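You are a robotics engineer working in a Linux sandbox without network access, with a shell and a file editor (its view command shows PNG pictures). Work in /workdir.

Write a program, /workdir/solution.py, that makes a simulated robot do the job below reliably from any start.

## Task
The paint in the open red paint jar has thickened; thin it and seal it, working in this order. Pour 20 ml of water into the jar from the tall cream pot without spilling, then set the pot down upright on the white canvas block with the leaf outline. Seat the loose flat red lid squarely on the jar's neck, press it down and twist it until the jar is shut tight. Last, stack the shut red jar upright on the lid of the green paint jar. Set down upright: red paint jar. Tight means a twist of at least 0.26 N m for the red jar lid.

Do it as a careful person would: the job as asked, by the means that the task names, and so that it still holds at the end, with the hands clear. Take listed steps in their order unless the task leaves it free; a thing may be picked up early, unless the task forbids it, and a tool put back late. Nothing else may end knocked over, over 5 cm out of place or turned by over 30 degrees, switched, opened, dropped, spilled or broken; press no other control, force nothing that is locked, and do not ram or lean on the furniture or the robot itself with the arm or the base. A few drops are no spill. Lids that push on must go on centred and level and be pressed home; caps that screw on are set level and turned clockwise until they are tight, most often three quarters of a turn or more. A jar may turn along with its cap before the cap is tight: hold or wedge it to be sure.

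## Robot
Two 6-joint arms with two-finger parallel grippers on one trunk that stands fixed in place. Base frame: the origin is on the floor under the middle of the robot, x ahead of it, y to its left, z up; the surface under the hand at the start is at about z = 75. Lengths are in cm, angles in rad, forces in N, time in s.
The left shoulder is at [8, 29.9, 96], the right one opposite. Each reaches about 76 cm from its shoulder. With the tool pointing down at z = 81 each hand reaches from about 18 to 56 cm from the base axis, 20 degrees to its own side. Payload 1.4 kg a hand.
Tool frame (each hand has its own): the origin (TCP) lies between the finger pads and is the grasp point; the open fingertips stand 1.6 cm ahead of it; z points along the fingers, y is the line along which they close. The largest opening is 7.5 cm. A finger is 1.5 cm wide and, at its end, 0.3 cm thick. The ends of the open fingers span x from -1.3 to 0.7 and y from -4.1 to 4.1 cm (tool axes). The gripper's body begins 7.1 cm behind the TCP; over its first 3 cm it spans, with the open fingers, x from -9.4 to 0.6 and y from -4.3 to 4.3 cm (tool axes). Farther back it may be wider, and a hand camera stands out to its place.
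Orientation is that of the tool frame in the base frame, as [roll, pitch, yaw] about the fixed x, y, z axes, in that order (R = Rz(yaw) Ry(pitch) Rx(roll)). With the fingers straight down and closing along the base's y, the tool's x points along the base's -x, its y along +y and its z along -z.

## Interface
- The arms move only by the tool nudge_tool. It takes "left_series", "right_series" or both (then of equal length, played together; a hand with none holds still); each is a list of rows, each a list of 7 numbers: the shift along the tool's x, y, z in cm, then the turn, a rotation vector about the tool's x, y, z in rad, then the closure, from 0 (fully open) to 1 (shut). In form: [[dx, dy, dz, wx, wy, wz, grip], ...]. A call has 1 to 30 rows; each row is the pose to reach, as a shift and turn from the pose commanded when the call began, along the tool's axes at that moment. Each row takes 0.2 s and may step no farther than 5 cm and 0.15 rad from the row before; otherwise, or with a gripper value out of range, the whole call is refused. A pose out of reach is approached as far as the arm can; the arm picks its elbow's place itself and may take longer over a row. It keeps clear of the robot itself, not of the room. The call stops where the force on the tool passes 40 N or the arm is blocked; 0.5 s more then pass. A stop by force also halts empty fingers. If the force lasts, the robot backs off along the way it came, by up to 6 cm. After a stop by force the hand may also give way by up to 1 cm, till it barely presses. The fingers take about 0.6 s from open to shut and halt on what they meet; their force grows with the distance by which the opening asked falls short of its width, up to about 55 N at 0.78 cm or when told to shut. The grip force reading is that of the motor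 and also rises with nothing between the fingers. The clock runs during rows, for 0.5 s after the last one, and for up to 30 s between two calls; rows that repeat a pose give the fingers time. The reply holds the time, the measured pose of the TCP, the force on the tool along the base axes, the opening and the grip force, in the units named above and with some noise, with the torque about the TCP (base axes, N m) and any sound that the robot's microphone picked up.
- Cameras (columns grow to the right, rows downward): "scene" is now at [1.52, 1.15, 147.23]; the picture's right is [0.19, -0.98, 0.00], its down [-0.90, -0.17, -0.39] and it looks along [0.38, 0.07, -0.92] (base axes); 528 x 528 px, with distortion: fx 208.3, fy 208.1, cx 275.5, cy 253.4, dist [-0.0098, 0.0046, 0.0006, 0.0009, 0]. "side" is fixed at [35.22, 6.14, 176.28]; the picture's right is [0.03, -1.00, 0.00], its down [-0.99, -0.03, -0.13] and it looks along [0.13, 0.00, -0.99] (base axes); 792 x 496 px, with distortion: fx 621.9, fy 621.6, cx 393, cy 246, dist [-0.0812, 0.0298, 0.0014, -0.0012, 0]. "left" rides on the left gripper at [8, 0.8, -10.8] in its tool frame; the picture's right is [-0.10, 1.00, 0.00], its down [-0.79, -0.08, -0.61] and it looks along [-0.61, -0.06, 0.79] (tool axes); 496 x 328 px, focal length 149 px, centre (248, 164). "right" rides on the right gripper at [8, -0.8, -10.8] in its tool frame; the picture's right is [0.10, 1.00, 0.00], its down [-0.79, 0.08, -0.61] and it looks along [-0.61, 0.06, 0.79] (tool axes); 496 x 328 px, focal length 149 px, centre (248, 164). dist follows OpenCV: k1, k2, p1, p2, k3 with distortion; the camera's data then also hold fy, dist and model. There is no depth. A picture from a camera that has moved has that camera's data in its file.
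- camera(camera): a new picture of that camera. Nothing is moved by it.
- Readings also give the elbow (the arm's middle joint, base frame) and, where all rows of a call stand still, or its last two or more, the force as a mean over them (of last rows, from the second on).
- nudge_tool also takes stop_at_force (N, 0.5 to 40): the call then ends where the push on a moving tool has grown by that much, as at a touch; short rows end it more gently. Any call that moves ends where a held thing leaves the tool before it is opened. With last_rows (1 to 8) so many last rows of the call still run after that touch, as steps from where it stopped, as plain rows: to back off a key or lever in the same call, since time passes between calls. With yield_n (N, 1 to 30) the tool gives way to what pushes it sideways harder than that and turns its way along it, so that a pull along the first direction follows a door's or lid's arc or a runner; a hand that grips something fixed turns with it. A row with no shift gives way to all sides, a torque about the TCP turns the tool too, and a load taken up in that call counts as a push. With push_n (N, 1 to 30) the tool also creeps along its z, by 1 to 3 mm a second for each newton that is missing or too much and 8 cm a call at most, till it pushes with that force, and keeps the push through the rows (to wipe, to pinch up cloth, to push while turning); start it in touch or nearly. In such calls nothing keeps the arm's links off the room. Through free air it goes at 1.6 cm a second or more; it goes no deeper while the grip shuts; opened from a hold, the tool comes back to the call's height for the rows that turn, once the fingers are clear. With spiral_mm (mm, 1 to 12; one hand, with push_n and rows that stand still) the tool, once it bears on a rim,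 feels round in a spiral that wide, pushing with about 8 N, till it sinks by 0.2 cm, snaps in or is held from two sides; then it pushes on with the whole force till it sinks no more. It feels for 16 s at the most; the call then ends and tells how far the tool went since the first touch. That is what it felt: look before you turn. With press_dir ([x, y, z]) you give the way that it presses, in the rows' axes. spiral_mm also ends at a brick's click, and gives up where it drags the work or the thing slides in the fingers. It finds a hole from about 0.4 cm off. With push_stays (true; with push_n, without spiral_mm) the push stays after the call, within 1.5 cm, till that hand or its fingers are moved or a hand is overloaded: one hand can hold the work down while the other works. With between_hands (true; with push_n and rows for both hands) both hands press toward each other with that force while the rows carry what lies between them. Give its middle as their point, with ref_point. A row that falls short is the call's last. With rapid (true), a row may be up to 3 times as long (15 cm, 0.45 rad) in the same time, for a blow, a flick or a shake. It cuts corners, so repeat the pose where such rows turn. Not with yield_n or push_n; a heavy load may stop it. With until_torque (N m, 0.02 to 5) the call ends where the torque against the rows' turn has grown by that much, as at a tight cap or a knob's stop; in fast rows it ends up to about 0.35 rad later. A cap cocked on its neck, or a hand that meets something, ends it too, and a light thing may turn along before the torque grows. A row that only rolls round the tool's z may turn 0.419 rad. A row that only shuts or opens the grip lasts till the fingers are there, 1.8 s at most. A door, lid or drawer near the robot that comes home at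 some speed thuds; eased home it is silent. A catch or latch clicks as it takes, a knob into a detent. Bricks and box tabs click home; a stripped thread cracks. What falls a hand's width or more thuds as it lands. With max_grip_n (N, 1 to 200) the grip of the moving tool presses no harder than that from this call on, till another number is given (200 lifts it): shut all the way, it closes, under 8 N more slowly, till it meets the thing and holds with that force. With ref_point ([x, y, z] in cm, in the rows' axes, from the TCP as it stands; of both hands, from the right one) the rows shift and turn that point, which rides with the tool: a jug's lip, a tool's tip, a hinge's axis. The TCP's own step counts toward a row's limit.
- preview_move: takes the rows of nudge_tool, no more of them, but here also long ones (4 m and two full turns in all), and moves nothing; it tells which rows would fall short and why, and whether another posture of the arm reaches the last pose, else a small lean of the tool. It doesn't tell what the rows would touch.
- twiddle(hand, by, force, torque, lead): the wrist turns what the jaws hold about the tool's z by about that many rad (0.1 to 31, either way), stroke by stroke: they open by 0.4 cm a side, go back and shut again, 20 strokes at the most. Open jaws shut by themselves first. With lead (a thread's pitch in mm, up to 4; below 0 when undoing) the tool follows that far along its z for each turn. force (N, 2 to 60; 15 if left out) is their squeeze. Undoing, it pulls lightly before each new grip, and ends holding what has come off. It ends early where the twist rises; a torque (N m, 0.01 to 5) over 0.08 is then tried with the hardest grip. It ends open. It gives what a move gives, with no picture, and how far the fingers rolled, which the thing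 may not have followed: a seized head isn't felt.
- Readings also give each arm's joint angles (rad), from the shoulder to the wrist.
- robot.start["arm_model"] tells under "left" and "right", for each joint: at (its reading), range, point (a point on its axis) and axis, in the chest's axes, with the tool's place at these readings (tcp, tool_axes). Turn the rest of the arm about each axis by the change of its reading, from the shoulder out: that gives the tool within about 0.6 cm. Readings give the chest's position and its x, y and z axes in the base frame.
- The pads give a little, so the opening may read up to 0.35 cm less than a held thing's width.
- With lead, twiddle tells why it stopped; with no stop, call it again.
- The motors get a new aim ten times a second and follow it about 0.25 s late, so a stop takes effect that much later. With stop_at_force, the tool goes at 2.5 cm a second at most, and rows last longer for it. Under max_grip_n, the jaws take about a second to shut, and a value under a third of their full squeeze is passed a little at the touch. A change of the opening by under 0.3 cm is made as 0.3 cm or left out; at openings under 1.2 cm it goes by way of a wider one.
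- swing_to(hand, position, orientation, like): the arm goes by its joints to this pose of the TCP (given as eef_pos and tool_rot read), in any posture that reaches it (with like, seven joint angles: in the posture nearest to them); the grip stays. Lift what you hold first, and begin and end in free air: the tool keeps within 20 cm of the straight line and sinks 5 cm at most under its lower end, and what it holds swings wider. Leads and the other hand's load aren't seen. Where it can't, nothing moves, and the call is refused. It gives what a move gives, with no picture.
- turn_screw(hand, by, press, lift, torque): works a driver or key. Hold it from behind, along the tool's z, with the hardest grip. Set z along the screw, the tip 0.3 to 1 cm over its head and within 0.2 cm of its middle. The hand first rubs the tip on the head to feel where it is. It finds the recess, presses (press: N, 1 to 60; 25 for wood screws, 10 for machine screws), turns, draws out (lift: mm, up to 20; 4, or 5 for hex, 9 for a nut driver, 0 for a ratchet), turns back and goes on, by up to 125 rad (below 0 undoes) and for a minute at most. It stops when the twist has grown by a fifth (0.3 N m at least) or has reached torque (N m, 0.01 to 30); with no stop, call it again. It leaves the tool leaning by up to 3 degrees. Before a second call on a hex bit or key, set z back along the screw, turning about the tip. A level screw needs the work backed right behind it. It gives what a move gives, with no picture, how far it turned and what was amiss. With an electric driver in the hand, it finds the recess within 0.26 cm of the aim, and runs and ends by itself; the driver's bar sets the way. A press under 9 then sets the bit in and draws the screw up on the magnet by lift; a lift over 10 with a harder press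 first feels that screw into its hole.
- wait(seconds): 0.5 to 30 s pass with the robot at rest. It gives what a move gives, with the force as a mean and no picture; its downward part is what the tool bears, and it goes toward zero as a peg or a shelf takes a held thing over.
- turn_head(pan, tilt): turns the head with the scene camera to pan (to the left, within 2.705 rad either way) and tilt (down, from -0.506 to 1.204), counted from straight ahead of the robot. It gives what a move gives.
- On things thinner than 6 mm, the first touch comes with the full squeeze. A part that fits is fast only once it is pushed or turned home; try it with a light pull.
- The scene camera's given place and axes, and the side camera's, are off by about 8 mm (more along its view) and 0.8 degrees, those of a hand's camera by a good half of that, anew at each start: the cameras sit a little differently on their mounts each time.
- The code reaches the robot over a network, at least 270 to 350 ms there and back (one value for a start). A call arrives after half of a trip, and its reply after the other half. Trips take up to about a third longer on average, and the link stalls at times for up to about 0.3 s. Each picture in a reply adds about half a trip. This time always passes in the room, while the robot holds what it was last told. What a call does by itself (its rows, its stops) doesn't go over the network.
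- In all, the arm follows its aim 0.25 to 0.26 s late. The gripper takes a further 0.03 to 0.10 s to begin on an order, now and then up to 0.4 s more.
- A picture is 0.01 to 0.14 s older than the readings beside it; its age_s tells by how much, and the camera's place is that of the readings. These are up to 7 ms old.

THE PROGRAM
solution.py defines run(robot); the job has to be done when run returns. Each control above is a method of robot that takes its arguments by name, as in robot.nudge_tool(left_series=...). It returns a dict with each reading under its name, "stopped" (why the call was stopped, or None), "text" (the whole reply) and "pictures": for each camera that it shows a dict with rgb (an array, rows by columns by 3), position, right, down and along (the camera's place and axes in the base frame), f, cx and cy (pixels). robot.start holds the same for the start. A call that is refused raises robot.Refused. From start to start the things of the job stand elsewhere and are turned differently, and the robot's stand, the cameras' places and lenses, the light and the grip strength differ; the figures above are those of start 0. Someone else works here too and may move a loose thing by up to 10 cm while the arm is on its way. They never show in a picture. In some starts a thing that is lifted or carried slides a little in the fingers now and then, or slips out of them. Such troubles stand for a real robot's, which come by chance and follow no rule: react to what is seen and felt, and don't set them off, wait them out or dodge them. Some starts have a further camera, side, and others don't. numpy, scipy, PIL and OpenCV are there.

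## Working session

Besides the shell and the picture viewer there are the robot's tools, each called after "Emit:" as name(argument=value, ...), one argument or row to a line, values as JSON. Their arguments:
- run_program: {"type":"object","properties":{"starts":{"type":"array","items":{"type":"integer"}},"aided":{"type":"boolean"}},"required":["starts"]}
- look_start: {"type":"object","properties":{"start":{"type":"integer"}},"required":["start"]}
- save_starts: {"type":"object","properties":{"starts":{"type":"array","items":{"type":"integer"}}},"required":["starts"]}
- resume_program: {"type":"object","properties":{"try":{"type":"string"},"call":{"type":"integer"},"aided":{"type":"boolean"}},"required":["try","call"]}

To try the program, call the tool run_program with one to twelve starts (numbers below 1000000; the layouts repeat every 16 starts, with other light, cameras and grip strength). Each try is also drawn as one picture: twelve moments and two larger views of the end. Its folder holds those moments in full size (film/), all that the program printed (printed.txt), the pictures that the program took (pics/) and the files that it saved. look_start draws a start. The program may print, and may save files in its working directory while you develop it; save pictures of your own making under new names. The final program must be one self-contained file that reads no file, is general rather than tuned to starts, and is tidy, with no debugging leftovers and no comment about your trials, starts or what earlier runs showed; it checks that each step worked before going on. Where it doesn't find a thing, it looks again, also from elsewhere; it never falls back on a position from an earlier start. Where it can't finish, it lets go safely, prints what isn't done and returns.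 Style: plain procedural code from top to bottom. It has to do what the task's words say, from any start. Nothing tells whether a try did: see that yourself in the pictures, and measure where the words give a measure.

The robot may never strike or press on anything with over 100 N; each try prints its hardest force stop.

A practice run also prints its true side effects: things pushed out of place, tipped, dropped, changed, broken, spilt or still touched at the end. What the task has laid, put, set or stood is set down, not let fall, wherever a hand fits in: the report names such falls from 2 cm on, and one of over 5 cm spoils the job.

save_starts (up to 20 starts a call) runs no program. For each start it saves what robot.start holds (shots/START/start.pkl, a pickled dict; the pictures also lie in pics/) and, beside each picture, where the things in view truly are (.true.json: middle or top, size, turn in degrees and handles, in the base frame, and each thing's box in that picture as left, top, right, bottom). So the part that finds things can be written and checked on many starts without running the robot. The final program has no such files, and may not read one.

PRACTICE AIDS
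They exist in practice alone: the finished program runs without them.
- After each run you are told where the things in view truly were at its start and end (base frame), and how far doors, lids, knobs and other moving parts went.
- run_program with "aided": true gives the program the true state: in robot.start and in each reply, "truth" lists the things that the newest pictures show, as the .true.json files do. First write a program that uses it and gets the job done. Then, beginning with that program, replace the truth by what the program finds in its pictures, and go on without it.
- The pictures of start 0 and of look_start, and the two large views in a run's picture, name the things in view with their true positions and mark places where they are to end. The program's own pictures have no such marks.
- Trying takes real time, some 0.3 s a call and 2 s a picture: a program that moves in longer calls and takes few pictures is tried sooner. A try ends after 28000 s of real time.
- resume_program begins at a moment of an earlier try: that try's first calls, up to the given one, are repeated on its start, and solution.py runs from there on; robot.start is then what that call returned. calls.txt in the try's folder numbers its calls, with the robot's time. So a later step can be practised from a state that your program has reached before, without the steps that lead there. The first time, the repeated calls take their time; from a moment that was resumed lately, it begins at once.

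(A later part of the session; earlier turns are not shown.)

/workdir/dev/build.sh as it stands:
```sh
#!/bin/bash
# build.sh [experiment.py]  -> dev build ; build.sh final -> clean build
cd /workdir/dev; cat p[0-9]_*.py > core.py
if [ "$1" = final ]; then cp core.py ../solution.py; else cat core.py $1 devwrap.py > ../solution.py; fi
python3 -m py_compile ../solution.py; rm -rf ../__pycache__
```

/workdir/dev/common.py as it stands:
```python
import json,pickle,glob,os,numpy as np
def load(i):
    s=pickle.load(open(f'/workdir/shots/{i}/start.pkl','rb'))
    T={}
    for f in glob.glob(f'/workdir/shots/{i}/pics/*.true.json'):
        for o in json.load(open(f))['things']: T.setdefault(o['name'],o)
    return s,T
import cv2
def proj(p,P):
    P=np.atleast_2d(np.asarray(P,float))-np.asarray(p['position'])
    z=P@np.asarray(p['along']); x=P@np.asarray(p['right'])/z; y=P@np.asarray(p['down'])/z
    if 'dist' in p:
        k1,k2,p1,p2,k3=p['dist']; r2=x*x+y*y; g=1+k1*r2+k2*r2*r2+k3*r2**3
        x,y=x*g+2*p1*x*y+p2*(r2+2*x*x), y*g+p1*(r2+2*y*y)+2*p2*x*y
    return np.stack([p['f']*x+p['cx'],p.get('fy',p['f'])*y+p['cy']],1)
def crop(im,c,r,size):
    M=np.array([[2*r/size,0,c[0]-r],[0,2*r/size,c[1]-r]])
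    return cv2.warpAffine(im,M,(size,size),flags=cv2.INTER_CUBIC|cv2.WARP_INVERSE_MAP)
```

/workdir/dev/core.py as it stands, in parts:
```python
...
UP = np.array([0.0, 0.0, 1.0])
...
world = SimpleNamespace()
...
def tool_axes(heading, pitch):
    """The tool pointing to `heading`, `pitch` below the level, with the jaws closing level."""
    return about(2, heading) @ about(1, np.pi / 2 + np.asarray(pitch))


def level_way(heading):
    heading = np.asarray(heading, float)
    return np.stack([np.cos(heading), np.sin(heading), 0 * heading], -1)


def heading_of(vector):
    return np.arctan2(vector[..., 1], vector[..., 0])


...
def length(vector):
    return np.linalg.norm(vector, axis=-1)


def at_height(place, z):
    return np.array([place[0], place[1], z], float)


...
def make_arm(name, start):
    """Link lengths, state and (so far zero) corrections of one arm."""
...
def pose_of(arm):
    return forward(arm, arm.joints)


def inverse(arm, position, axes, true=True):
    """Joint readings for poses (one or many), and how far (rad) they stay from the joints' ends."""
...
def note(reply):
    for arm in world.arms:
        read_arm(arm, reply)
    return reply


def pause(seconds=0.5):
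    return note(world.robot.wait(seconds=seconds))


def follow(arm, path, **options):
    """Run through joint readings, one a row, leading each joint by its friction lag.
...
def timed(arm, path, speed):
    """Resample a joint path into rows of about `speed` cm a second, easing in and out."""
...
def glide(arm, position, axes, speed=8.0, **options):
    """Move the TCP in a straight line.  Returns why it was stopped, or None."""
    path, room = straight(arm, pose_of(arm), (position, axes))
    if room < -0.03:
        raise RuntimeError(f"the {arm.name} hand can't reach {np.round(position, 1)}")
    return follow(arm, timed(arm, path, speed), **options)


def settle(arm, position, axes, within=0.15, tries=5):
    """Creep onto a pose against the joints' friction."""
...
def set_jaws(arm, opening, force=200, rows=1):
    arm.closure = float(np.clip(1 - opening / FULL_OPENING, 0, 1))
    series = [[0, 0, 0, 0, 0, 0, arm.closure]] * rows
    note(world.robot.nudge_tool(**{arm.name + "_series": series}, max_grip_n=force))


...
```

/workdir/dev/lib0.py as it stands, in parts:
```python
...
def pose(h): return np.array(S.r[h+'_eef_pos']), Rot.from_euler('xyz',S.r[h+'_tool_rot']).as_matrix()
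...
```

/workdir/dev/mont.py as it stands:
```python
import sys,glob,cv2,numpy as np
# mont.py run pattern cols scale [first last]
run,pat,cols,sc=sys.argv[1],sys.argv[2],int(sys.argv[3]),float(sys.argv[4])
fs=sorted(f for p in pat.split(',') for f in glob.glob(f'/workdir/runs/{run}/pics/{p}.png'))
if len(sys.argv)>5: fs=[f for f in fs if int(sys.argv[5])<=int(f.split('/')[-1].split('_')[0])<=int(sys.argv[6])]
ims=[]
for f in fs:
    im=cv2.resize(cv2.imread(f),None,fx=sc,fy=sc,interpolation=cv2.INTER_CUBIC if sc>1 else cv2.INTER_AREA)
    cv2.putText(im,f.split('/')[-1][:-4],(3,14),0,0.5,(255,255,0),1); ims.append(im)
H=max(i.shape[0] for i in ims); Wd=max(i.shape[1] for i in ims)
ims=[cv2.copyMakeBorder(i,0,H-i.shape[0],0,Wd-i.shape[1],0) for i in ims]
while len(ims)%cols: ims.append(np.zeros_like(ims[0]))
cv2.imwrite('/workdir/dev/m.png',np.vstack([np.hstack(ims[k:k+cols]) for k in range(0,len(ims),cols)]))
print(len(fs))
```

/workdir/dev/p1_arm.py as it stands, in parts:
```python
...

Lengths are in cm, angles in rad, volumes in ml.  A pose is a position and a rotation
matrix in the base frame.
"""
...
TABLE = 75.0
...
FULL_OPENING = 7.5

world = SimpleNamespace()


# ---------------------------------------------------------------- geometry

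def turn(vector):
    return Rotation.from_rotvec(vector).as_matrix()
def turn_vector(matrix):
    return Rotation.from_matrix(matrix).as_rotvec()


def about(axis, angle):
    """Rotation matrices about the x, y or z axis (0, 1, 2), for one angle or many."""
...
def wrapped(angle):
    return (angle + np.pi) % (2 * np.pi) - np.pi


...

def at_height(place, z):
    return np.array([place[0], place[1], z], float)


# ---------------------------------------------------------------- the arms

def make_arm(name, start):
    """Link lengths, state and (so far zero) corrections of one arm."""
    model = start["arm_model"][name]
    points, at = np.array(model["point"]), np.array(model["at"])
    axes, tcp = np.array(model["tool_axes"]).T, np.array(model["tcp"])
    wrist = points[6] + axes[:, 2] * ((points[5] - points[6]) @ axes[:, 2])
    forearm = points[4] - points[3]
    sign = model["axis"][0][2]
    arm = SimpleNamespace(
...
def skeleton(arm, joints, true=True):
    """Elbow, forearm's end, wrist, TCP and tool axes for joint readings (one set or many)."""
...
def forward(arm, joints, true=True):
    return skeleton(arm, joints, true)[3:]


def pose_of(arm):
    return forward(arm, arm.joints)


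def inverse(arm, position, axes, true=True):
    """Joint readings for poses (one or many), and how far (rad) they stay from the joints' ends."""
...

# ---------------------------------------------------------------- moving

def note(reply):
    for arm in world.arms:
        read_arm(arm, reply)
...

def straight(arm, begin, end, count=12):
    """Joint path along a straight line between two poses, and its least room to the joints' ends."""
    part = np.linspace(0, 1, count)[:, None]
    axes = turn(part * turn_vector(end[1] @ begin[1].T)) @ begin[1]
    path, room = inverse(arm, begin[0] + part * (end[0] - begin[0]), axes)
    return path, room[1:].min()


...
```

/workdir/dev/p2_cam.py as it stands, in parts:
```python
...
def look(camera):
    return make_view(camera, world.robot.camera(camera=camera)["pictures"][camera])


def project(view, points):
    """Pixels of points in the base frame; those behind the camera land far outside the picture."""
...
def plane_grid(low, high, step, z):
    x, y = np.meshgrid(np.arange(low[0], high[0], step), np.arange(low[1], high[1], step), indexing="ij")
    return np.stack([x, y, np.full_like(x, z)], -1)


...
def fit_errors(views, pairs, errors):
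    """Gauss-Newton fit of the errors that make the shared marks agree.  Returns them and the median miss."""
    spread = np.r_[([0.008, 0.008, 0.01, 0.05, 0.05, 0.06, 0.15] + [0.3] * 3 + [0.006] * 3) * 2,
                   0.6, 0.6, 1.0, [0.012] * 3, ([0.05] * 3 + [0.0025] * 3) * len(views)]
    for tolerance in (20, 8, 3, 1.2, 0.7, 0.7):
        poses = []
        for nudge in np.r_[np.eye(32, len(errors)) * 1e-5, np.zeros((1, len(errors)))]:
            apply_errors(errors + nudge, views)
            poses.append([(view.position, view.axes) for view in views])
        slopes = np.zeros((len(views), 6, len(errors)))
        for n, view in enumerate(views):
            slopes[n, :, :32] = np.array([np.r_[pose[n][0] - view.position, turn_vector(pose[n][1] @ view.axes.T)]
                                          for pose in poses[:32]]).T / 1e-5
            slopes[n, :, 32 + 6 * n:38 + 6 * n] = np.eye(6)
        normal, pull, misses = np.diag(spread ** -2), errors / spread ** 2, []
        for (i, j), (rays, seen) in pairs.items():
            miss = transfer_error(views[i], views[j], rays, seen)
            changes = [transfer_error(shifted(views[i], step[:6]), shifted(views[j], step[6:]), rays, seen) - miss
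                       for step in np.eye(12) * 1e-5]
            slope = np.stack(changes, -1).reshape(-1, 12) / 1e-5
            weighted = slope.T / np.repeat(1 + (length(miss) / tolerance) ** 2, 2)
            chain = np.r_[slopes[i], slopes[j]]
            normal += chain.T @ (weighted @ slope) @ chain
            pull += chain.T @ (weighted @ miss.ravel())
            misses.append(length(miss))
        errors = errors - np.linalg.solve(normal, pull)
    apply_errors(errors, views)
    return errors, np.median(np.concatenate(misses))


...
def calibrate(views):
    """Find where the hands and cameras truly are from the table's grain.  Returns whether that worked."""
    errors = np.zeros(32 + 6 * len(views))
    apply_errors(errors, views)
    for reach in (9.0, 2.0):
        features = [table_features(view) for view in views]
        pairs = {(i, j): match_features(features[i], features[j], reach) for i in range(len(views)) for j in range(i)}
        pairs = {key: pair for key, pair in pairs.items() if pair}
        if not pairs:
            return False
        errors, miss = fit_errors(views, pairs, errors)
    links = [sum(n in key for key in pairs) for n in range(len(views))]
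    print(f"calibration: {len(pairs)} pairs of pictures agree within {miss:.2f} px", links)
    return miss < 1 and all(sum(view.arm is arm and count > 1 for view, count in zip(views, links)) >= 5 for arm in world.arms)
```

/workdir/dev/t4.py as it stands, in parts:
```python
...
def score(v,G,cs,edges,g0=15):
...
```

```bash
cd /workdir/dev; python3 - <<'EOF'
import re
s=open('p2_cam.py').read()
s=s.replace("""([0.008, 0.008, 0.01, 0.05, 0.05, 0.06, 0.15] + [0.3] * 3 + [0.006] * 3) * 2,
                   0.6, 0.6, 1.0, [0.012] * 3, ([0.05] * 3 + [0.0025] * 3) * len(views)]""","""([0.007, 0.008, 0.01, 0.05, 0.05, 0.06, 0.15, 0.5, 0.2, 0.7] + [0.006] * 3) * 2,
                   0.6, 0.6, 1.0, [0.012] * 3, ([0.07] * 3 + [0.003] * 3) * len(views)]""")
s=s.replace(""" px", links)""",""" px")""")
open('p2_cam.py','w').write(s)
EOF
cat > p3_find.py <<'EOF'
# ---------------------------------------------------------------- finding things

# A round thing: the colour mix that sets it off, and its rims as (radius, far height, near height, sign).
LID = SimpleNamespace(name="red lid", mix=(1, -2, 1), rims=[(2.55, 1.4, 0.0, 1)], radius=2.55, height=1.4)
JAR = SimpleNamespace(name="red jar", mix=(1, -2, 1), rims=[(2.55, 4.7, 4.7, 1), (2.25, 4.7, 4.7, -1)], radius=3.0, height=6.0)
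POT = SimpleNamespace(name="pot", mix=(0, 0, 1), rims=[(3.55, 10, 10, 1), (3.15, 10, 10, -1)], radius=3.6, height=10.0)
GREEN = SimpleNamespace(name="green jar", mix=(-1, 1.5, -0.5), rims=[(2.55, 6.3, 6.3, 1)], radius=3.0, height=6.3)
AROUND = level_way(np.arange(48) * np.pi / 24)


def slopes_of(view, mix, blur=0.9):
    image = view.rgb.astype(np.float32) @ np.float32(mix)
    return np.stack([ndimage.gaussian_filter(image, blur, order=order) for order in ((0, 1), (1, 0))], -1)


def sample_finely(image, pixels):
    places = np.moveaxis(pixels, -1, 0)[::-1]
    return np.stack([ndimage.map_coordinates(plane, places, order=1) for plane in np.moveaxis(image, -1, 0)], -1)


def rim_scores(view, slopes, feet, rims):
    """How well (up to 1) the picture's edges follow the rims of a thing standing at each of `feet`."""
    middle, scores = feet.mean(0), []
    for radius, far, near, sign in rims:
        rim = radius * AROUND + np.where(AROUND @ (view.position - middle) > radius, near, far)[:, None] * UP
        along = project(view, middle + rim + 0.01 * np.cross(UP, AROUND)) - project(view, middle + rim)
        outward = along[:, ::-1] * (-1, 1) / (length(along)[:, None] + 1e-9)
        rise = (sample_finely(slopes, project(view, feet[:, None] + rim)) * outward).sum(-1)
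        scores.append(np.tanh(-sign * rise / 15).mean(1))
    return np.mean(scores, 0)


def locate(view, thing, guess, reach=2.5):
    """The best place for the foot of a round thing near `guess`, and its score."""
    slopes = slopes_of(view, thing.mix)
    for span, step in ((reach, 0.12), (0.2, 0.02)):
        feet = plane_grid(guess - span, guess + span + step / 2, step, guess[2]).reshape(-1, 3)
        scores = rim_scores(view, slopes, feet, thing.rims)
        guess = feet[scores.argmax()]
    return guess, scores.max()


EOF
cat > x0.py <<'EOF'

def go(arm,p,R,speed=16):
    q,room=inverse(arm,np.array(p,float),R)
    if room<0.0: print('no reach',p,room); return False
    follow(arm,timed(arm,np.linspace(arm.joints,q,12),speed)); return True
def park(a): go(a,[22,-a.sign*44,98],tool_axes(-a.sign*0.7,1.25))
def prelude(robot):
    world.robot=robot; world.head_error=np.zeros(6)
    world.left,world.right=world.arms=[make_arm(n,robot.start) for n in('left','right')]
    for a in world.arms:
        p,R=pose_of(a)
        if p[2]<95: go(a,p+[-3,0,7],R)
        park(a)
    note(robot.turn_head(pan=0,tilt=1.0))
    views=[look('scene')]
    for a in world.arms:
        for r,bearing,rel,pitch,z in [(34,.35,0,1.45,93),(40,.6,.95,1.3,91),(38,.75,-.95,1.4,92),(53,.7,0,.95,91),(41,.6,-.8,.9,91),(42,.5,.7,.9,91),(42,.85,0,1.5,90)]:
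            b=a.sign*bearing
            p=at_height(a.base+r*level_way(b),z)
            if go(a,p,tool_axes(b+a.sign*rel,pitch)): pause(); views.append(look(a.name))
        park(a)
    calibrate(views)
    for a in world.arms: print(np.degrees(a.offsets),a.sag,a.mount[0]-a.read_mount[0])
def foot(n):
    o=world.robot.truth[n]; return at_height(o['centre'],o['foot_top_z'][0])
def tr(*names):
    for n in names:
        o=world.robot.truth[n]; print('   ',{k:v for k,v in o.items() if k not in('size','box')})
def st(a,tag=''):
    p,R=pose_of(a); print(tag,a.name[0],'p',p,'z',R[:,2],'hd %.2f'%(heading_of(R[:,1])-np.pi/2),'F',a.force,'T',a.torque,'w',a.opening)
EOF
cat > e6.py <<'EOF'
def experiment(robot):
    prelude(robot); print('END PRELUDE')
    a=world.left
    lid=foot('red jar lid'); jar=foot('red paint jar')
    h=heading_of(lid-a.base); R=tool_axes(h,np.pi/2)
    go(a,lid+[0,0,14],R); glide(a,lid+[0,0,7],R); pause()
    v=look('left'); p,s=locate(v,LID,lid); print('lid',p-lid,s); lid=p
    p,s=locate(v,JAR,jar); print('jar',p-jar,s); jar=p
    set_jaws(a,6.5)
    glide(a,lid+[0,0,1.95],R,5); settle(a,lid+[0,0,1.95],R); st(a,'at lid')
    v=look('left'); p,s=locate(v,LID,lid); print('lid',p-lid,s)
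    set_jaws(a,0); st(a,'grip'); look('left'); tr('red jar lid')
    glide(a,lid+[0,0,10],R); pause(); st(a,'up'); look('left'); tr('red jar lid')
    h=heading_of(jar-a.base)+1.6; R=tool_axes(h,np.pi/2)
    go(a,jar+[0,0,10],R,8); settle(a,jar+[0,0,9],R); st(a,'over'); v=look('left'); tr('red jar lid','red paint jar')
    p,s=locate(v,JAR,jar); print('jar',p-jar,s)
EOF
cat x0.py e6.py > e.py; ./build.sh e.py
```

```text
(no output)
```

Emit:
run_program(
  starts=[13],
  aided=true,
)

```text
start 13: the program ran to its end; ended at 147 s after 73 calls; force stops 0; side effects: brush pot tipped; spilled 54 ml or g; something was spilt; picture: runs/008_start13/film.png
truly, at the start (base frame, cm): brush pot middle [40.4, -11.2, 80.0], turned -41.0 degrees; red paint jar middle [37.1, 8.5, 78.0], turned -173.0 degrees; leaf canvas block middle [34.2, -31.2, 75.8], turned 76.0 degrees; green paint jar middle [58.0, -9.3, 78.0], turned -45.0 degrees; red jar lid middle [37.0, -1.3, 75.7], turned 180.0 degrees; green jar lid middle [58.0, -9.3, 80.6], turned -45.0 degrees
truly, at the end (base frame, cm): brush pot middle [43.3, -5.1, 78.5], turned 2.0 degrees; red paint jar middle [37.0, 9.0, 78.0], turned -173.0 degrees; leaf canvas block middle [34.2, -31.2, 75.8], turned 76.0 degrees; green paint jar middle [58.0, -9.3, 78.0], turned -45.0 degrees; red jar lid middle [37.0, -1.3, 75.7], turned 180.0 degrees; green jar lid middle [58.0, -9.3, 80.6], turned -45.0 degrees; yellow jar lid middle [68.0, -10.5, 80.6], turned -36.0 degrees; yellow paint jar middle [68.0, -10.5, 78.0], turned -36.0 degrees; juice cup middle [68.6, -21.0, 79.9], turned 180.0 degrees
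#48 calibration: 105 pairs of pictures agree within 0.50 px
#48 [ 1.26 -0.11  0.29 -1.51 -0.67 -1.92] 0.04775091129172417 [-0.17 -0.06 -0.05]
#48 [-0.61  0.36 -0.07  2.84  2.89  0.36] 0.054575921251069796 [-0.03 -0.28  0.06]
#48 END PRELUDE
#52 lid [-0.12 -0.86  0.  ] 0.8296083950001156
#52 jar [ 0.06 -0.68  0.  ] 0.6522346529816668
#59 at lid l p [37.38 -3.46 79.93] z [ 0.01 -0.08 -1.  ] hd -0.79 F [-1.5  3.3 25. ] T [-2.34 -0.41 -0.16] w 6.5
#60 lid [-0.34  0.44  0.  ] 0.7021636219725438
#61 grip l p [36.62 -5.19 80.  ] z [ 0.02 -0.1  -0.99] hd -0.83 F [-8.   0.  24.7] T [-1.41 -1.03 -0.47] w 0.0
#62     {'name': 'red jar lid', 'centre': [37.0, -1.3, 75.7], 'yaw': 180.0, 'tilt': 0, 'foot_top_z': [75.0, 76.4]}
#64 up l p [37.17  2.83 79.41] z [-0.02  0.23 -0.97] hd -0.75 F [-2.1  2.7 -0.4] T [ 0.01  0.06 -0.05] w 0.0
#65     {'name': 'red jar lid', 'centre': [37.0, -1.3, 75.7], 'yaw': 180.0, 'tilt': 0, 'foot_top_z': [75.0, 76.4]}
#72 over l p [37.04  7.89 83.82] z [-0.01  0.01 -1.  ] hd 0.99 F [-5.6  2.3  1.7] T [-0.03  0.05  0.06] w 0.0
#73     {'name': 'red jar lid', 'centre': [37.0, -1.3, 75.7], 'yaw': 180.0, 'tilt': 0, 'foot_top_z': [75.0, 76.4]}
#73     {'name': 'red paint jar', 'centre': [37.0, 9.0, 78.0], 'yaw': -173.0, 'tilt': 0, 'foot_top_z': [75.0, 81.0]}
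#73 jar [-0.3   0.24  0.  ] 0.3358145616035599
#73 cpu 12
```

View /workdir/runs/008_start13/film.png

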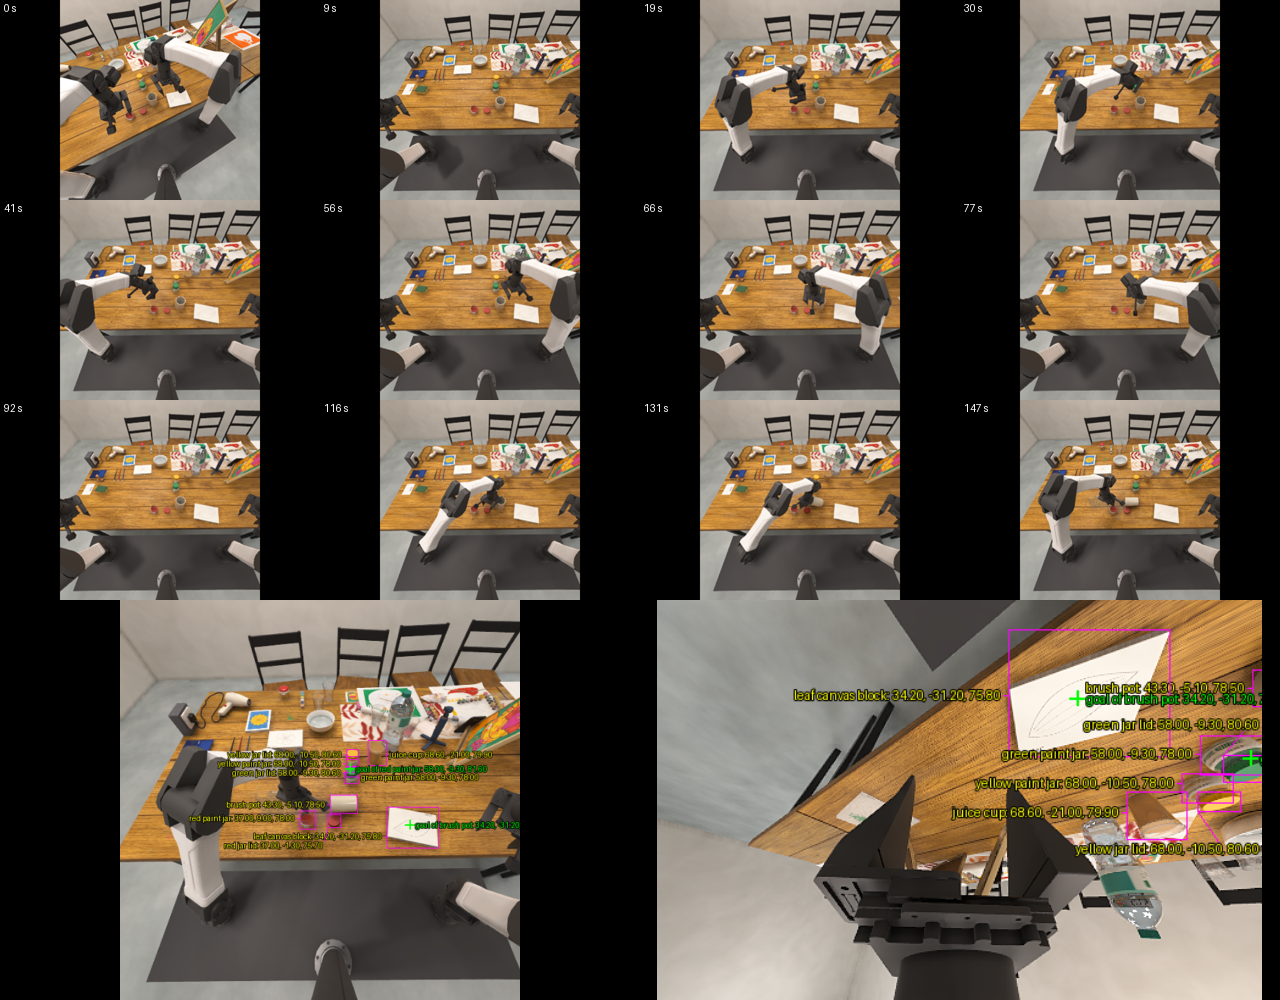

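```bash
cd /workdir/dev; cat > t7.py <<'EOF'
from common import *
import cv2
ims=[]
for i in range(16):
    s,T=load(i); p=s['pictures'].get('side') or s['pictures']['scene']
    x,y=np.meshgrid(np.arange(90,5,-.3),np.arange(60,-65,-.3),indexing='ij')
    u=proj(p,np.stack([x,y,0*x+75],-1).reshape(-1,3)).reshape(*x.shape,2).astype(np.float32)
    im=cv2.remap(p['rgb'],u,None,cv2.INTER_LINEAR); cv2.putText(im,str(i),(3,18),0,.7,(0,255,255),2); ims.append(im)
    print(i,{k:np.round(o['centre'][:2]).tolist() for k,o in T.items() if k not in('brush pot','red paint jar','leaf canvas block','red jar lid','green jar lid','yellow jar lid','yellow paint jar')})
cv2.imwrite('m.png',np.vstack([np.hstack(ims[k:k+4]) for k in range(0,16,4)])[:,:,::-1])
EOF
python3 t7.py
```

```text
0 {'green paint jar': [63.0, 12.0], 'juice cup': [74.0, -16.0], 'water bottle': [83.0, -26.0]}
1 {'green paint jar': [37.0, -28.0], 'juice cup': [37.0, -60.0], 'green bottle cap': [37.0, -73.0]}
2 {'green paint jar': [62.0, -3.0], 'framed basket painting': [61.0, -74.0]}
3 {'green paint jar': [60.0, 7.0], 'juice cup': [64.0, -16.0], 'water bottle': [73.0, -26.0], 'green bottle cap': [73.0, -26.0], 'bottle side tripod leg': [72.0, -44.0], 'camera swivel': [75.0, -47.0], 'stick camera': [75.0, -47.0], 'camera head': [75.0, -47.0], 'back tripod leg': [74.0, -51.0], 'table easel': [65.0, -64.0], 'framed basket painting': [61.0, -64.0]}
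4 {'green paint jar': [63.0, -5.0]}
5 {'green paint jar': [68.0, -3.0]}
6 {'green paint jar': [58.0, 12.0], 'juice cup': [69.0, -21.0], 'water bottle': [78.0, -31.0], 'green bottle cap': [78.0, -31.0], 'bottle side tripod leg': [77.0, -49.0]}
7 {'green paint jar': [58.0, -11.0]}
8 {'green paint jar': [54.0, 7.0]}
9 {'green paint jar': [54.0, 2.0]}
10 {'green paint jar': [61.0, 2.0]}
11 {'green paint jar': [58.0, 19.0], 'juice cup': [69.0, -21.0], 'water bottle': [78.0, -31.0], 'green bottle cap': [78.0, -31.0], 'bottle side tripod leg': [77.0, -49.0]}
12 {'green paint jar': [43.0, -32.0], 'juice cup': [30.0, -60.0], 'green bottle cap': [30.0, -73.0]}
13 {'green paint jar': [58.0, -9.0]}
14 {'green paint jar': [53.0, 11.0], 'juice cup': [64.0, -21.0], 'water bottle': [73.0, -31.0], 'green bottle cap': [73.0, -31.0], 'bottle side tripod leg': [72.0, -49.0], 'camera swivel': [75.0, -52.0], 'stick camera': [75.0, -52.0], 'camera head': [75.0, -52.0], 'pink rinse cup': [82.0, -41.0], 'back tripod leg': [74.0, -56.0]}
15 {'green paint jar': [58.0, 11.0], 'juice cup': [69.0, -16.0], 'water bottle': [78.0, -26.0], 'green bottle cap': [78.0, -26.0], 'bottle side tripod leg': [77.0, -44.0], 'camera swivel': [80.0, -47.0], 'stick camera': [80.0, -47.0], 'camera head': [80.0, -47.0], 'framed basket painting': [66.0, -64.0]}
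```

View /workdir/dev/m.png

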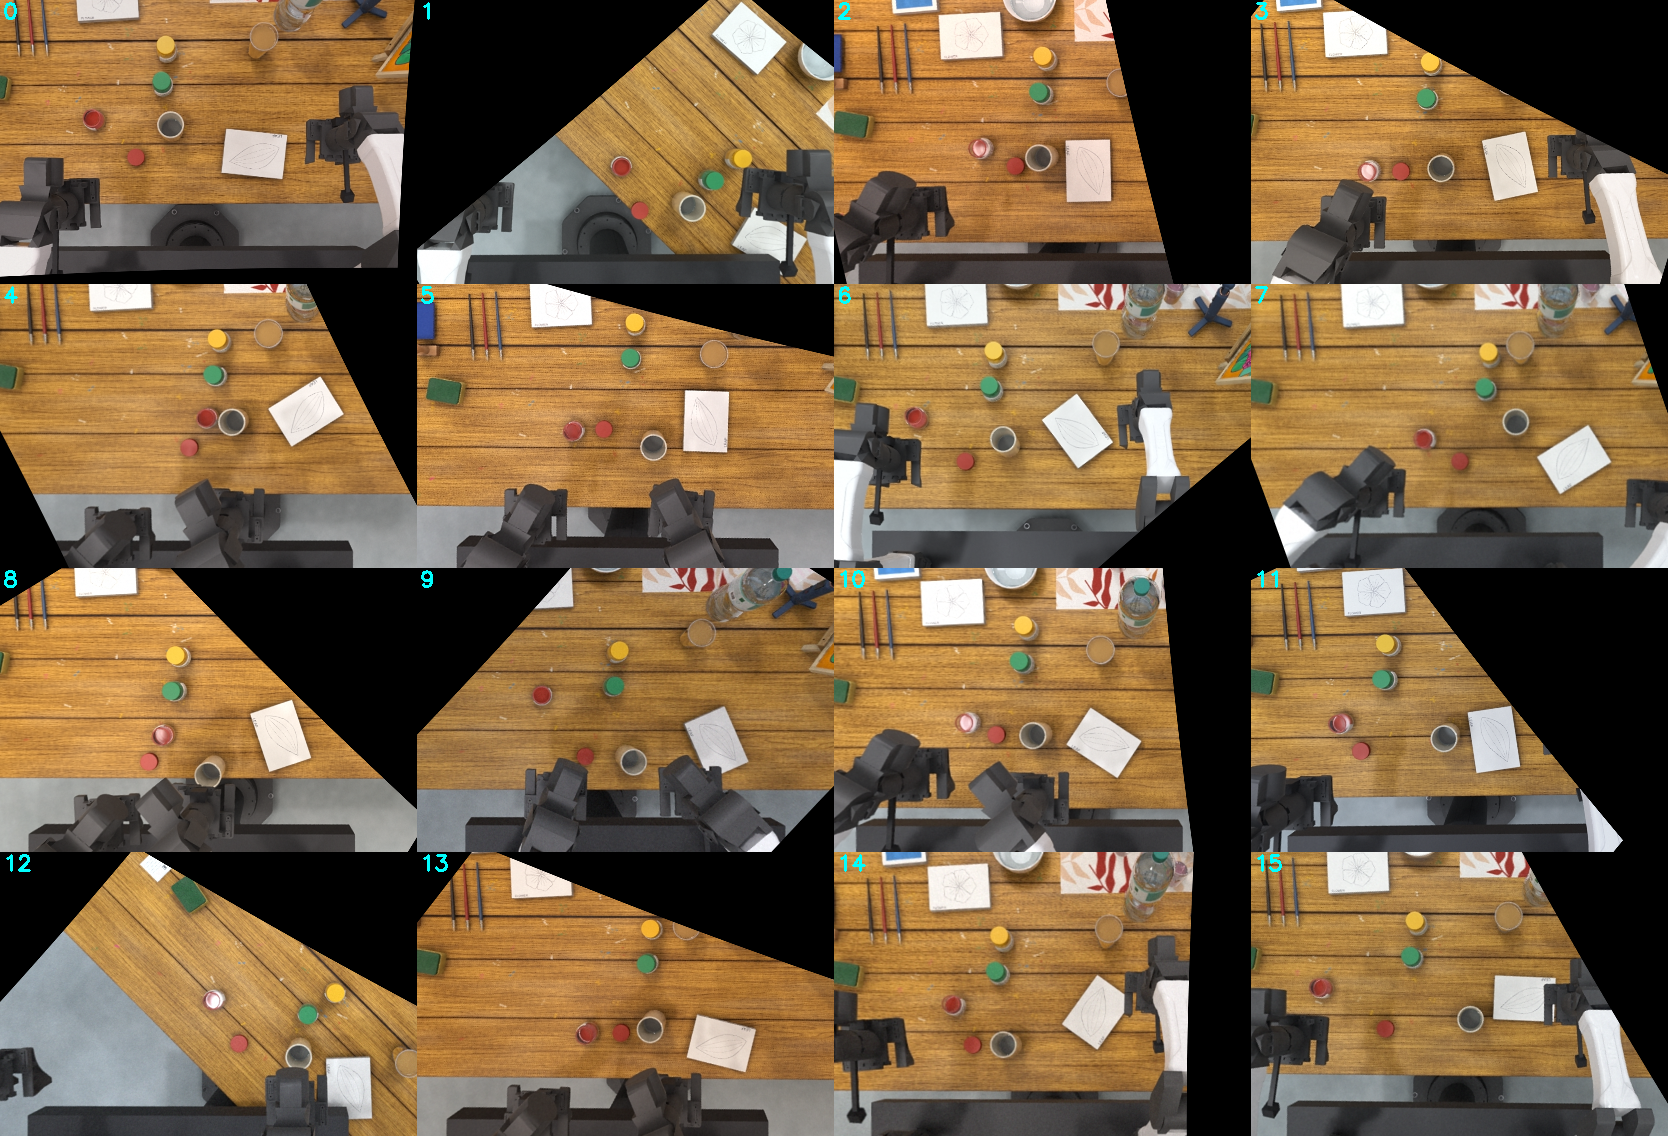

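```bash
cd /workdir/dev; python3 - <<'EOF'
s=open('p1_arm.py').read()
i=s.index('def straight(')
s=s[:i]+'''def route(arm, poses):
    """Poses every 2 cm or so through waypoints, swinging about the shoulder in between."""
    poses = np.array(poses)
    bearing = heading_of(poses[:, :3] - arm.base)
    polar = np.c_[length(poses[:, :2] - arm.base[:2]), bearing, poses[:, 2], wrapped(poses[:, 3] - bearing), poses[:, 4]]
    counts = 2 + (length(np.diff(polar, axis=0) * (1, 40, 1, 15, 15)) / 2).astype(int)
    pieces = [np.linspace(a, b, count)[1:] for a, b, count in zip(polar, polar[1:], counts)]
    reach, bearing, z, heading, pitch = np.concatenate([polar[:1], *pieces]).T
    return np.c_[arm.base[:2] + reach[:, None] * level_way(bearing)[:, :2], z, heading + bearing, pitch]


def glide(arm, *poses, speed=8.0, **options):
    """Move through the poses.  Returns why the arm was stopped, or None."""
    path, room = joints_for(arm, route(arm, [pose_of(arm), *poses]))
    if room[1:].min() < -0.03:
        raise Trouble(f"the {arm.name} hand can't reach {np.round(poses[-1][:3], 1)}")
    path[0] = arm.joints
    return follow(arm, timed(arm, path, speed), **options)


def miss_of(arm, pose):
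    """How far the hand is from a pose, counting 0.1 rad as 1 cm."""
    position, axes = forward(arm, arm.joints)
    return max(length(position - pose[:3]), 10 * length(turn_vector(axes @ tool_axes(*pose[3:]).T)))


def settle(arm, pose, within=0.15, tries=4):
    """Creep onto a nearby pose against the joints' friction.  Returns the miss that is left."""
    for _ in range(tries):
        if not within < miss_of(arm, pose) < 1.5 or glide(arm, pose, speed=5.0):
            break
    return miss_of(arm, pose)


def set_jaws(arm, opening, force=200):
    arm.closure = float(np.clip(1 - opening / FULL_OPENING, 0, 1))
    note(world.robot.nudge_tool(**{arm.name + "_series": [[0, 0, 0, 0, 0, 0, arm.closure]]}, max_grip_n=force))


'''
s=s.replace('''def pose_of(arm):
    return forward(arm, arm.joints)
''','''def pose_of(arm):
    position, axes = forward(arm, arm.joints)
    heading = heading_of(axes[:, 1]) - np.pi / 2
    return np.r_[position, heading, np.arctan2(-axes[2, 2], axes[:, 2] @ level_way(heading))]
''')
s=s.replace('''

# ---------------------------------------------------------------- moving
''','''

def joints_for(arm, poses):
    return inverse(arm, poses[..., :3], tool_axes(poses[..., 3], poses[..., 4]))


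# ---------------------------------------------------------------- moving
''')
s=s.replace('''Lengths are in cm, angles in rad, volumes in ml.  A pose is a position and a rotation
matrix in the base frame.''','''Lengths are in cm, angles in rad, volumes in ml.  A pose is [x, y, z, heading, pitch] of the
TCP in the base frame, with the jaws closing level and the pitch counted down from the level.''')
s=s.replace('''world = SimpleNamespace()
''','''world = SimpleNamespace()


class Trouble(Exception):
    """A step can't be done."""
''')
s=s.replace('''def at_height(place, z):
    return np.array([place[0], place[1], z], float)
''','''def at_height(place, z):
    return np.array([place[0], place[1], z], float)


def poses_at(position, heading, pitch):
    """An array of poses from positions, headings and pitches that broadcast together."""
    return np.stack(np.broadcast_arrays(*np.moveaxis(position, -1, 0), heading, pitch), -1)


def moved(poses, up=0.0, back=0.0):
    """Poses raised by `up` and drawn back along the fingers by `back`."""
    position = poses[..., :3] + up * UP - back * tool_axes(poses[..., 3], poses[..., 4])[..., 2]
    return poses_at(position, poses[..., 3], poses[..., 4])
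''')
open('p1_arm.py','w').write(s)
EOF
cat > p4_plan.py <<'EOF'
# ---------------------------------------------------------------- keeping clear

def solid(foot, height, radius=0.0, half=(0.0, 0.0), yaw=0.0):
    """An upright box with rounded corners; without `half` sizes, a cylinder."""
    return SimpleNamespace(foot=np.array(foot, float), height=height, radius=radius, half=half, yaw=yaw)


TRUNK = [solid((4, 0, 83), 6.5, half=(10, 42)), solid((0, 0, 0), 160, 5),
         solid((6, 30, 83), 18, 5.5), solid((6, -30, 83), 18, 5.5)]


def gap_to(body, points):
    """Signed distance of points from a solid."""
    local = (points - body.foot) @ about(2, body.yaw)
    aside = length(np.maximum(abs(local[..., :2]) - body.half, 0)) - body.radius
    over = abs(local[..., 2] - body.height / 2) - body.height / 2
    return np.hypot(np.maximum(aside, 0), np.maximum(over, 0)) + np.minimum(np.maximum(aside, over), 0)


def hand_balls(arm, opening):
    """Balls [x, y, z, radius] in the tool frame that cover the fingers, the gripper's body and its camera."""
    balls = []
    for z, back, radius in ((1.3, -0.6, 0.3), (0, -1.1, 0.4), (-1.5, -2.4, 0.6), (-3, -3.9, 0.8), (-4.5, -5.4, 1.1), (-6.2, -7.8, 1.4)):
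        balls += [(x, side * (opening / 2 + radius), z, radius)
                  for x in np.linspace(0.65 - radius, back, 2 + int(-back / 2)) for side in (1, -1)]
    balls += [(x, y, -8.6, 1.7) for x in (-8, -5.6, -3.2, -0.8) for y in (-3, 0, 3)]
    balls += [(-4.4, 0, z, 3.4) for z in (-12, -15.5, -19)]
    return np.array(balls + [(1, 0, -12.5, 1.2), (4.5, 0, -12.5, 1.2), (8.8, -0.8 * arm.sign, -11.8, 2.2)])


def load_balls(thing, grip):
    """Small balls along the wall of a round thing held at `grip` (its foot and axes in the tool frame)."""
    wall = np.array([(thing.radius - 0.3) * way + z * UP
                     for way in AROUND[::4] for z in np.linspace(0.3, thing.height - 0.3, 2 + int(thing.height / 3))])
    return np.c_[grip[0] + wall @ grip[1].T, np.full(len(wall), 0.3)]


def arm_balls(arm, joints, opening=None, load=None):
    """Centres and radii of balls that cover the forearm, the hand and what it holds, for one posture or many."""
    elbow, forearm_end, wrist, position, axes = skeleton(arm, joints)
    balls = hand_balls(arm, arm.opening if opening is None else opening)
    if load or arm.load:
        balls = np.r_[balls, load_balls(*(load or arm.load))]
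    links = [a + part * (b - a) for a, b in ((elbow, forearm_end), (forearm_end, wrist)) for part in (0.25, 0.5, 0.75, 1)]
    centres = np.concatenate([np.stack(links, -2), position[..., None, :] + balls[:, :3] @ np.swapaxes(axes, -1, -2)], -2)
    return centres, np.r_[[4.5] * len(links), balls[:, 3]]


def solids(*but):
    """The trunk and the things that stand about, except for those named and those held."""
    but = [*but, *(arm.load[0] for arm in world.arms if arm.load)]
    return TRUNK + [thing for thing in world.things if thing.foot is not None and not any(thing is other for other in but)]


def clearance(arm, joints, bodies, opening=None, load=None, other=None):
    """The least gap (up to 4 cm) between the arm and the table, the solids and the other arm."""
    centres, radii = arm_balls(arm, joints, opening, load)
    gaps = centres[..., 2] - TABLE + np.where(radii < 0.5, 2.0, 0.0)
    for body in bodies:
        gaps = np.minimum(gaps, gap_to(body, centres))
    if other is None:
        mate = world.left if arm is world.right else world.right
        other = arm_balls(mate, mate.joints)
    near = centres.reshape(-1, 3)
    mates = other[0].reshape(-1, 3), np.resize(other[1], other[0][..., 0].size)
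    gaps = np.minimum(gaps, (cdist(near, mates[0]) - mates[1]).min(1).reshape(gaps.shape) - 1)
    return np.minimum((gaps - radii).min(-1), 4.0)


def merits(arm, sequences, bodies, opening=None, load=None, need=0.7):
    """A score for each sequence of poses: negative where it is out of reach or too close to something."""
    joints, room = joints_for(arm, sequences)
    room = room.min(-1)
    scores = np.full(room.shape, -9.0)
    reached = room > 0.04
    if reached.any():
        gaps = clearance(arm, joints[reached], bodies, opening, load).min(-1)
        scores[reached] = np.where(gaps > need, np.minimum(gaps, 3) / 3 + np.minimum(room[reached], 0.3) / 0.3, -9)
    return scores


def travel(arm, goal, speed=14.0, bodies=None):
    """Go to a pose over the lowest way that is clear."""
    here, bodies, ways = pose_of(arm), solids() if bodies is None else bodies, []
    for rise in (0, 2, 4, 7, 10, 14, 18):
        z = min(here[2], goal[2]) + rise
        over = [moved(here, up=max(z - here[2], 0)), moved(goal, up=max(z - goal[2], 0))]
        path, room = joints_for(arm, route(arm, [here, *over, goal]))
        gaps = clearance(arm, path, bodies)
        to_ends = np.minimum(gaps[0] + 0.4 * np.arange(len(gaps)), gaps[-1] + 0.4 * np.arange(len(gaps))[::-1])
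        if room[1:].min() > min(0, room[0]) - 0.01:
            ways.append((min((gaps - np.minimum(to_ends - 0.5, 2.0)).min(), 0), -rise, over))
    if not ways or max(ways)[0] < -1.2:
        raise Trouble(f"the {arm.name} hand has no clear way to {np.round(goal[:3], 1)}")
    return glide(arm, *max(ways)[2], goal, speed=speed)


EOF
python3 - <<'EOF'
s=open('/workdir/dev/p3_find.py').read()
a=s.index('# A round thing'); b=s.index('AROUND =')
s=s[:a]+'''def round_thing(name, radius, height, mix, rims):
    """`mix` weighs the colours that set the thing off; a rim is (radius, far height, near height, sign)."""
    return SimpleNamespace(name=name, radius=radius, height=height, mix=mix, rims=rims, foot=None, half=(0, 0), yaw=0.0)


LID = round_thing("red lid", 2.55, 1.4, (1, -2, 1), [(2.55, 1.4, 0.0, 1)])
JAR = round_thing("red jar", 3.0, 6.0, (1, -2, 1), [(2.55, 4.7, 4.7, 1), (2.25, 4.7, 4.7, -1)])
POT = round_thing("pot", 3.55, 10.0, (0, 0, 1), [(3.55, 10, 10, 1), (3.15, 10, 10, -1)])
GREEN = round_thing("green jar", 3.0, 6.3, (-1, 1.5, -0.5), [(2.55, 6.3, 6.3, 1)])
CANVAS = SimpleNamespace(name="leaf canvas", radius=0.0, height=1.6, foot=None, half=(9.0, 6.5), yaw=0.0)
'''+s[b:]
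open('/workdir/dev/p3_find.py','w').write(s)
EOF
cat > x0.py <<'EOF'

def go(arm,p,speed=16):
    q,room=joints_for(arm,np.array(p,float))
    if room<0.0: print('no reach',p,room); return False
    follow(arm,timed(arm,np.linspace(arm.joints,q,12),speed)); return True
def parkpose(a): return np.array([22,-a.sign*44,98,-a.sign*0.7,1.25])
def park(a): go(a,parkpose(a))
def prelude(robot):
    world.robot=robot; world.head_error=np.zeros(6)
    world.left,world.right=world.arms=[make_arm(n,robot.start) for n in('left','right')]
    for a in world.arms:
        p=pose_of(a)
        if p[2]<95: go(a,p+[-3,0,7,0,0])
        park(a)
    note(robot.turn_head(pan=0,tilt=1.0))
    views=[look('scene')]
    for a in world.arms:
        for r,bearing,rel,pitch,z in [(34,.35,0,1.45,93),(40,.6,.95,1.3,91),(38,.75,-.95,1.4,92),(53,.7,0,.95,91),(41,.6,-.8,.9,91),(42,.5,.7,.9,91),(42,.85,0,1.5,90)]:
            b=a.sign*bearing
            p=at_height(a.base+r*level_way(b),z)
            if go(a,[*p,b+a.sign*rel,pitch]): pause(); views.append(look(a.name))
        park(a)
    calibrate(views)
    world.things=[LID,JAR,POT,GREEN,CANVAS]
    for t,n in zip(world.things,('red jar lid','red paint jar','brush pot','green paint jar','leaf canvas block')):
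        t.tname=n; t.foot=foot(n)
    CANVAS.yaw=np.radians(robot.truth['leaf canvas block']['yaw'])
    for t in (LID,POT,GREEN): t.foot=locate(views[0],t,t.foot)[0]
    JAR.foot+=LID.foot-foot(LID.tname)
def foot(n):
    o=world.robot.truth[n]; return at_height(o['centre'],o['foot_top_z'][0])
def tr(*things):
    for t in things:
        o=world.robot.truth[t.tname]; print('   ',{k:v for k,v in o.items() if k not in('size','box')})
def st(a,tag=''):
    p,R=forward(a,a.joints); print(tag,a.name[0],pose_of(a),'roll %.3f'%R[2,1],'F',a.force,'T',a.torque,'w',a.opening)
def see(a,t,reach=2.5):
    v=look(a.name); p,s=locate(v,t,t.foot,reach); print('see',t.name,p-t.foot,'%.2f'%s,'vs truth',p-foot(t.tname)); t.foot=p; return v
HEAD=np.radians(np.arange(-180,180,10))
EOF
cat > e6.py <<'EOF'
REPLAY=('008_start13',48)
def experiment(robot):
    prelude(robot); print('END PRELUDE')
    a=world.left
    G=poses_at(LID.foot+1.95*UP,HEAD,np.pi/2); m=merits(a,np.stack([moved(G,6),G],1),solids(LID),6.5); print(m)
    g=G[m.argmax()]; travel(a,moved(g,6)); pause(); see(a,LID); g[:3]=LID.foot+1.95*UP
    set_jaws(a,6.5)
    glide(a,moved(g,3),g,speed=5); print(settle(a,g)); st(a,'at lid'); see(a,LID)
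    set_jaws(a,0); st(a,'grip'); look('left'); tr(LID)
    glide(a,moved(g,8)); pause(); st(a,'up'); look('left'); tr(LID)
    g=poses_at(JAR.foot+9*UP,heading_of(JAR.foot-a.base)+1.6,np.pi/2)
    glide(a,g); settle(a,g); st(a,'over'); see(a,JAR); tr(LID,JAR)
EOF
cat x0.py e6.py > e.py; ./build.sh e.py; grep -n "" ../runs/008_start13/calls.txt | sed -n 46,52p | cut -c1-150
```

```text
46:46 86.9 s wait
47:47 87.2 s camera
48:48 92.2 s nudge_tool
49:49 107.9 s nudge_tool
50:50 110.1 s nudge_tool
51:51 111.4 s wait
52:52 111.8 s camera
```

Emit:
resume_program(
  try="008_start13",
  call=48,
  aided=true,
)

```text
start 13: the program ran to its end; ended at 125 s after 14 calls; force stops 0; side effects: jar red/cap is still touched; picture: runs/009_start13/film.png
truly, at the start (base frame, cm): brush pot middle [40.4, -11.2, 80.0], turned -41.0 degrees; red paint jar middle [37.1, 8.5, 78.0], turned -173.0 degrees; leaf canvas block middle [34.2, -31.2, 75.8], turned 76.0 degrees; green paint jar middle [58.0, -9.3, 78.0], turned -45.0 degrees; red jar lid middle [37.0, -1.3, 75.7], turned 180.0 degrees; green jar lid middle [58.0, -9.3, 80.6], turned -45.0 degrees
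truly, at the end (base frame, cm): brush pot middle [40.4, -11.2, 80.0], turned -41.0 degrees; red paint jar middle [37.1, 8.5, 78.0], turned -173.0 degrees; leaf canvas block middle [34.2, -31.2, 75.8], turned 76.0 degrees; green paint jar middle [58.0, -9.3, 78.0], turned -45.0 degrees; red jar lid middle [37.0, 8.3, 83.0], turned -144.0 degrees; green jar lid middle [58.0, -9.3, 80.6], turned -45.0 degrees; yellow jar lid middle [68.0, -10.5, 80.6], turned -36.0 degrees; yellow paint jar middle [68.0, -10.5, 78.0], turned -36.0 degrees; juice cup middle [68.6, -21.0, 79.9], turned 180.0 degrees
#48 calibration: 105 pairs of pictures agree within 0.50 px
#48 END PRELUDE
#48 [-9.   -9.    0.93 -9.   -9.   -9.   -9.   -9.   -9.   -9.   -9.   -9.   -9.   -9.   -9.   -9.   -9.   -9.   -9.    1.26  1.26 -9.   -9.   -9.   -9.   -9.   -9.   -9.   -9.   -9.   -9.   -9.   -9.
 -9.   -9.   -9.  ]
#51 see red lid [-0.12  0.04  0.  ] 0.81 vs truth [-0.24 -0.86  0.  ]
#53 0.12087197476840744
#53 at lid l [36.72 -2.27 76.98  0.34  1.56] roll -0.005 F [-0.5 -1.   1.9] T [0.03 0.04 0.03] w 6.5
#54 see red lid [0.04 0.04 0.  ] 0.59 vs truth [-0.2  -0.82  0.  ]
#55 grip l [36.66 -2.25 76.88  0.34  1.56] roll -0.005 F [ 0.1 -0.4  1.7] T [ 0.07 -0.04 -0.03] w 4.93
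#56     {'name': 'red jar lid', 'centre': [37.0, -1.5, 75.7], 'yaw': 180.0, 'tilt': 0, 'foot_top_z': [75.0, 76.4]}
#58 up l [36.67 -2.21 85.14  0.35  1.57] roll 0.002 F [ 0.5  0.  -2.3] T [ 0.02 -0.03 -0.06] w 4.93
#59     {'name': 'red jar lid', 'centre': [37.0, -1.5, 83.9], 'yaw': 180.0, 'tilt': 1, 'foot_top_z': [83.2, 84.7]}
#61 over l [36.89  7.52 84.04  0.97  1.57] roll -0.005 F [ 6.4 -4.1 -1.2] T [ 0.03  0.01 -0.04] w 4.93
#62 see red jar [0.22 0.22 0.  ] 0.16 vs truth [ 0.1  -0.68  0.  ]
#62     {'name': 'red jar lid', 'centre': [37.0, 8.3, 83.0], 'yaw': -144.0, 'tilt': 0, 'foot_top_z': [82.2, 83.7]}
#62     {'name': 'red paint jar', 'centre': [37.1, 8.5, 78.0], 'yaw': -173.0, 'tilt': 0, 'foot_top_z': [75.0, 81.0]}
#62 cpu 11
```

```bash
cd /workdir/dev; python3 mont.py 009_start13 '*_left' 2 1.6; cat ../runs/009_start13/calls.txt | tail -5; ls ../runs/009_start13/pics
```

```text
5
58 119.7 s wait
59 120.0 s camera
60 123.7 s nudge_tool
61 124.7 s nudge_tool
62 125.0 s camera
068_left.json
068_left.png
071_left.json
071_left.png
074_left.json
074_left.png
078_left.json
078_left.png
081_left.json
081_left.png
```

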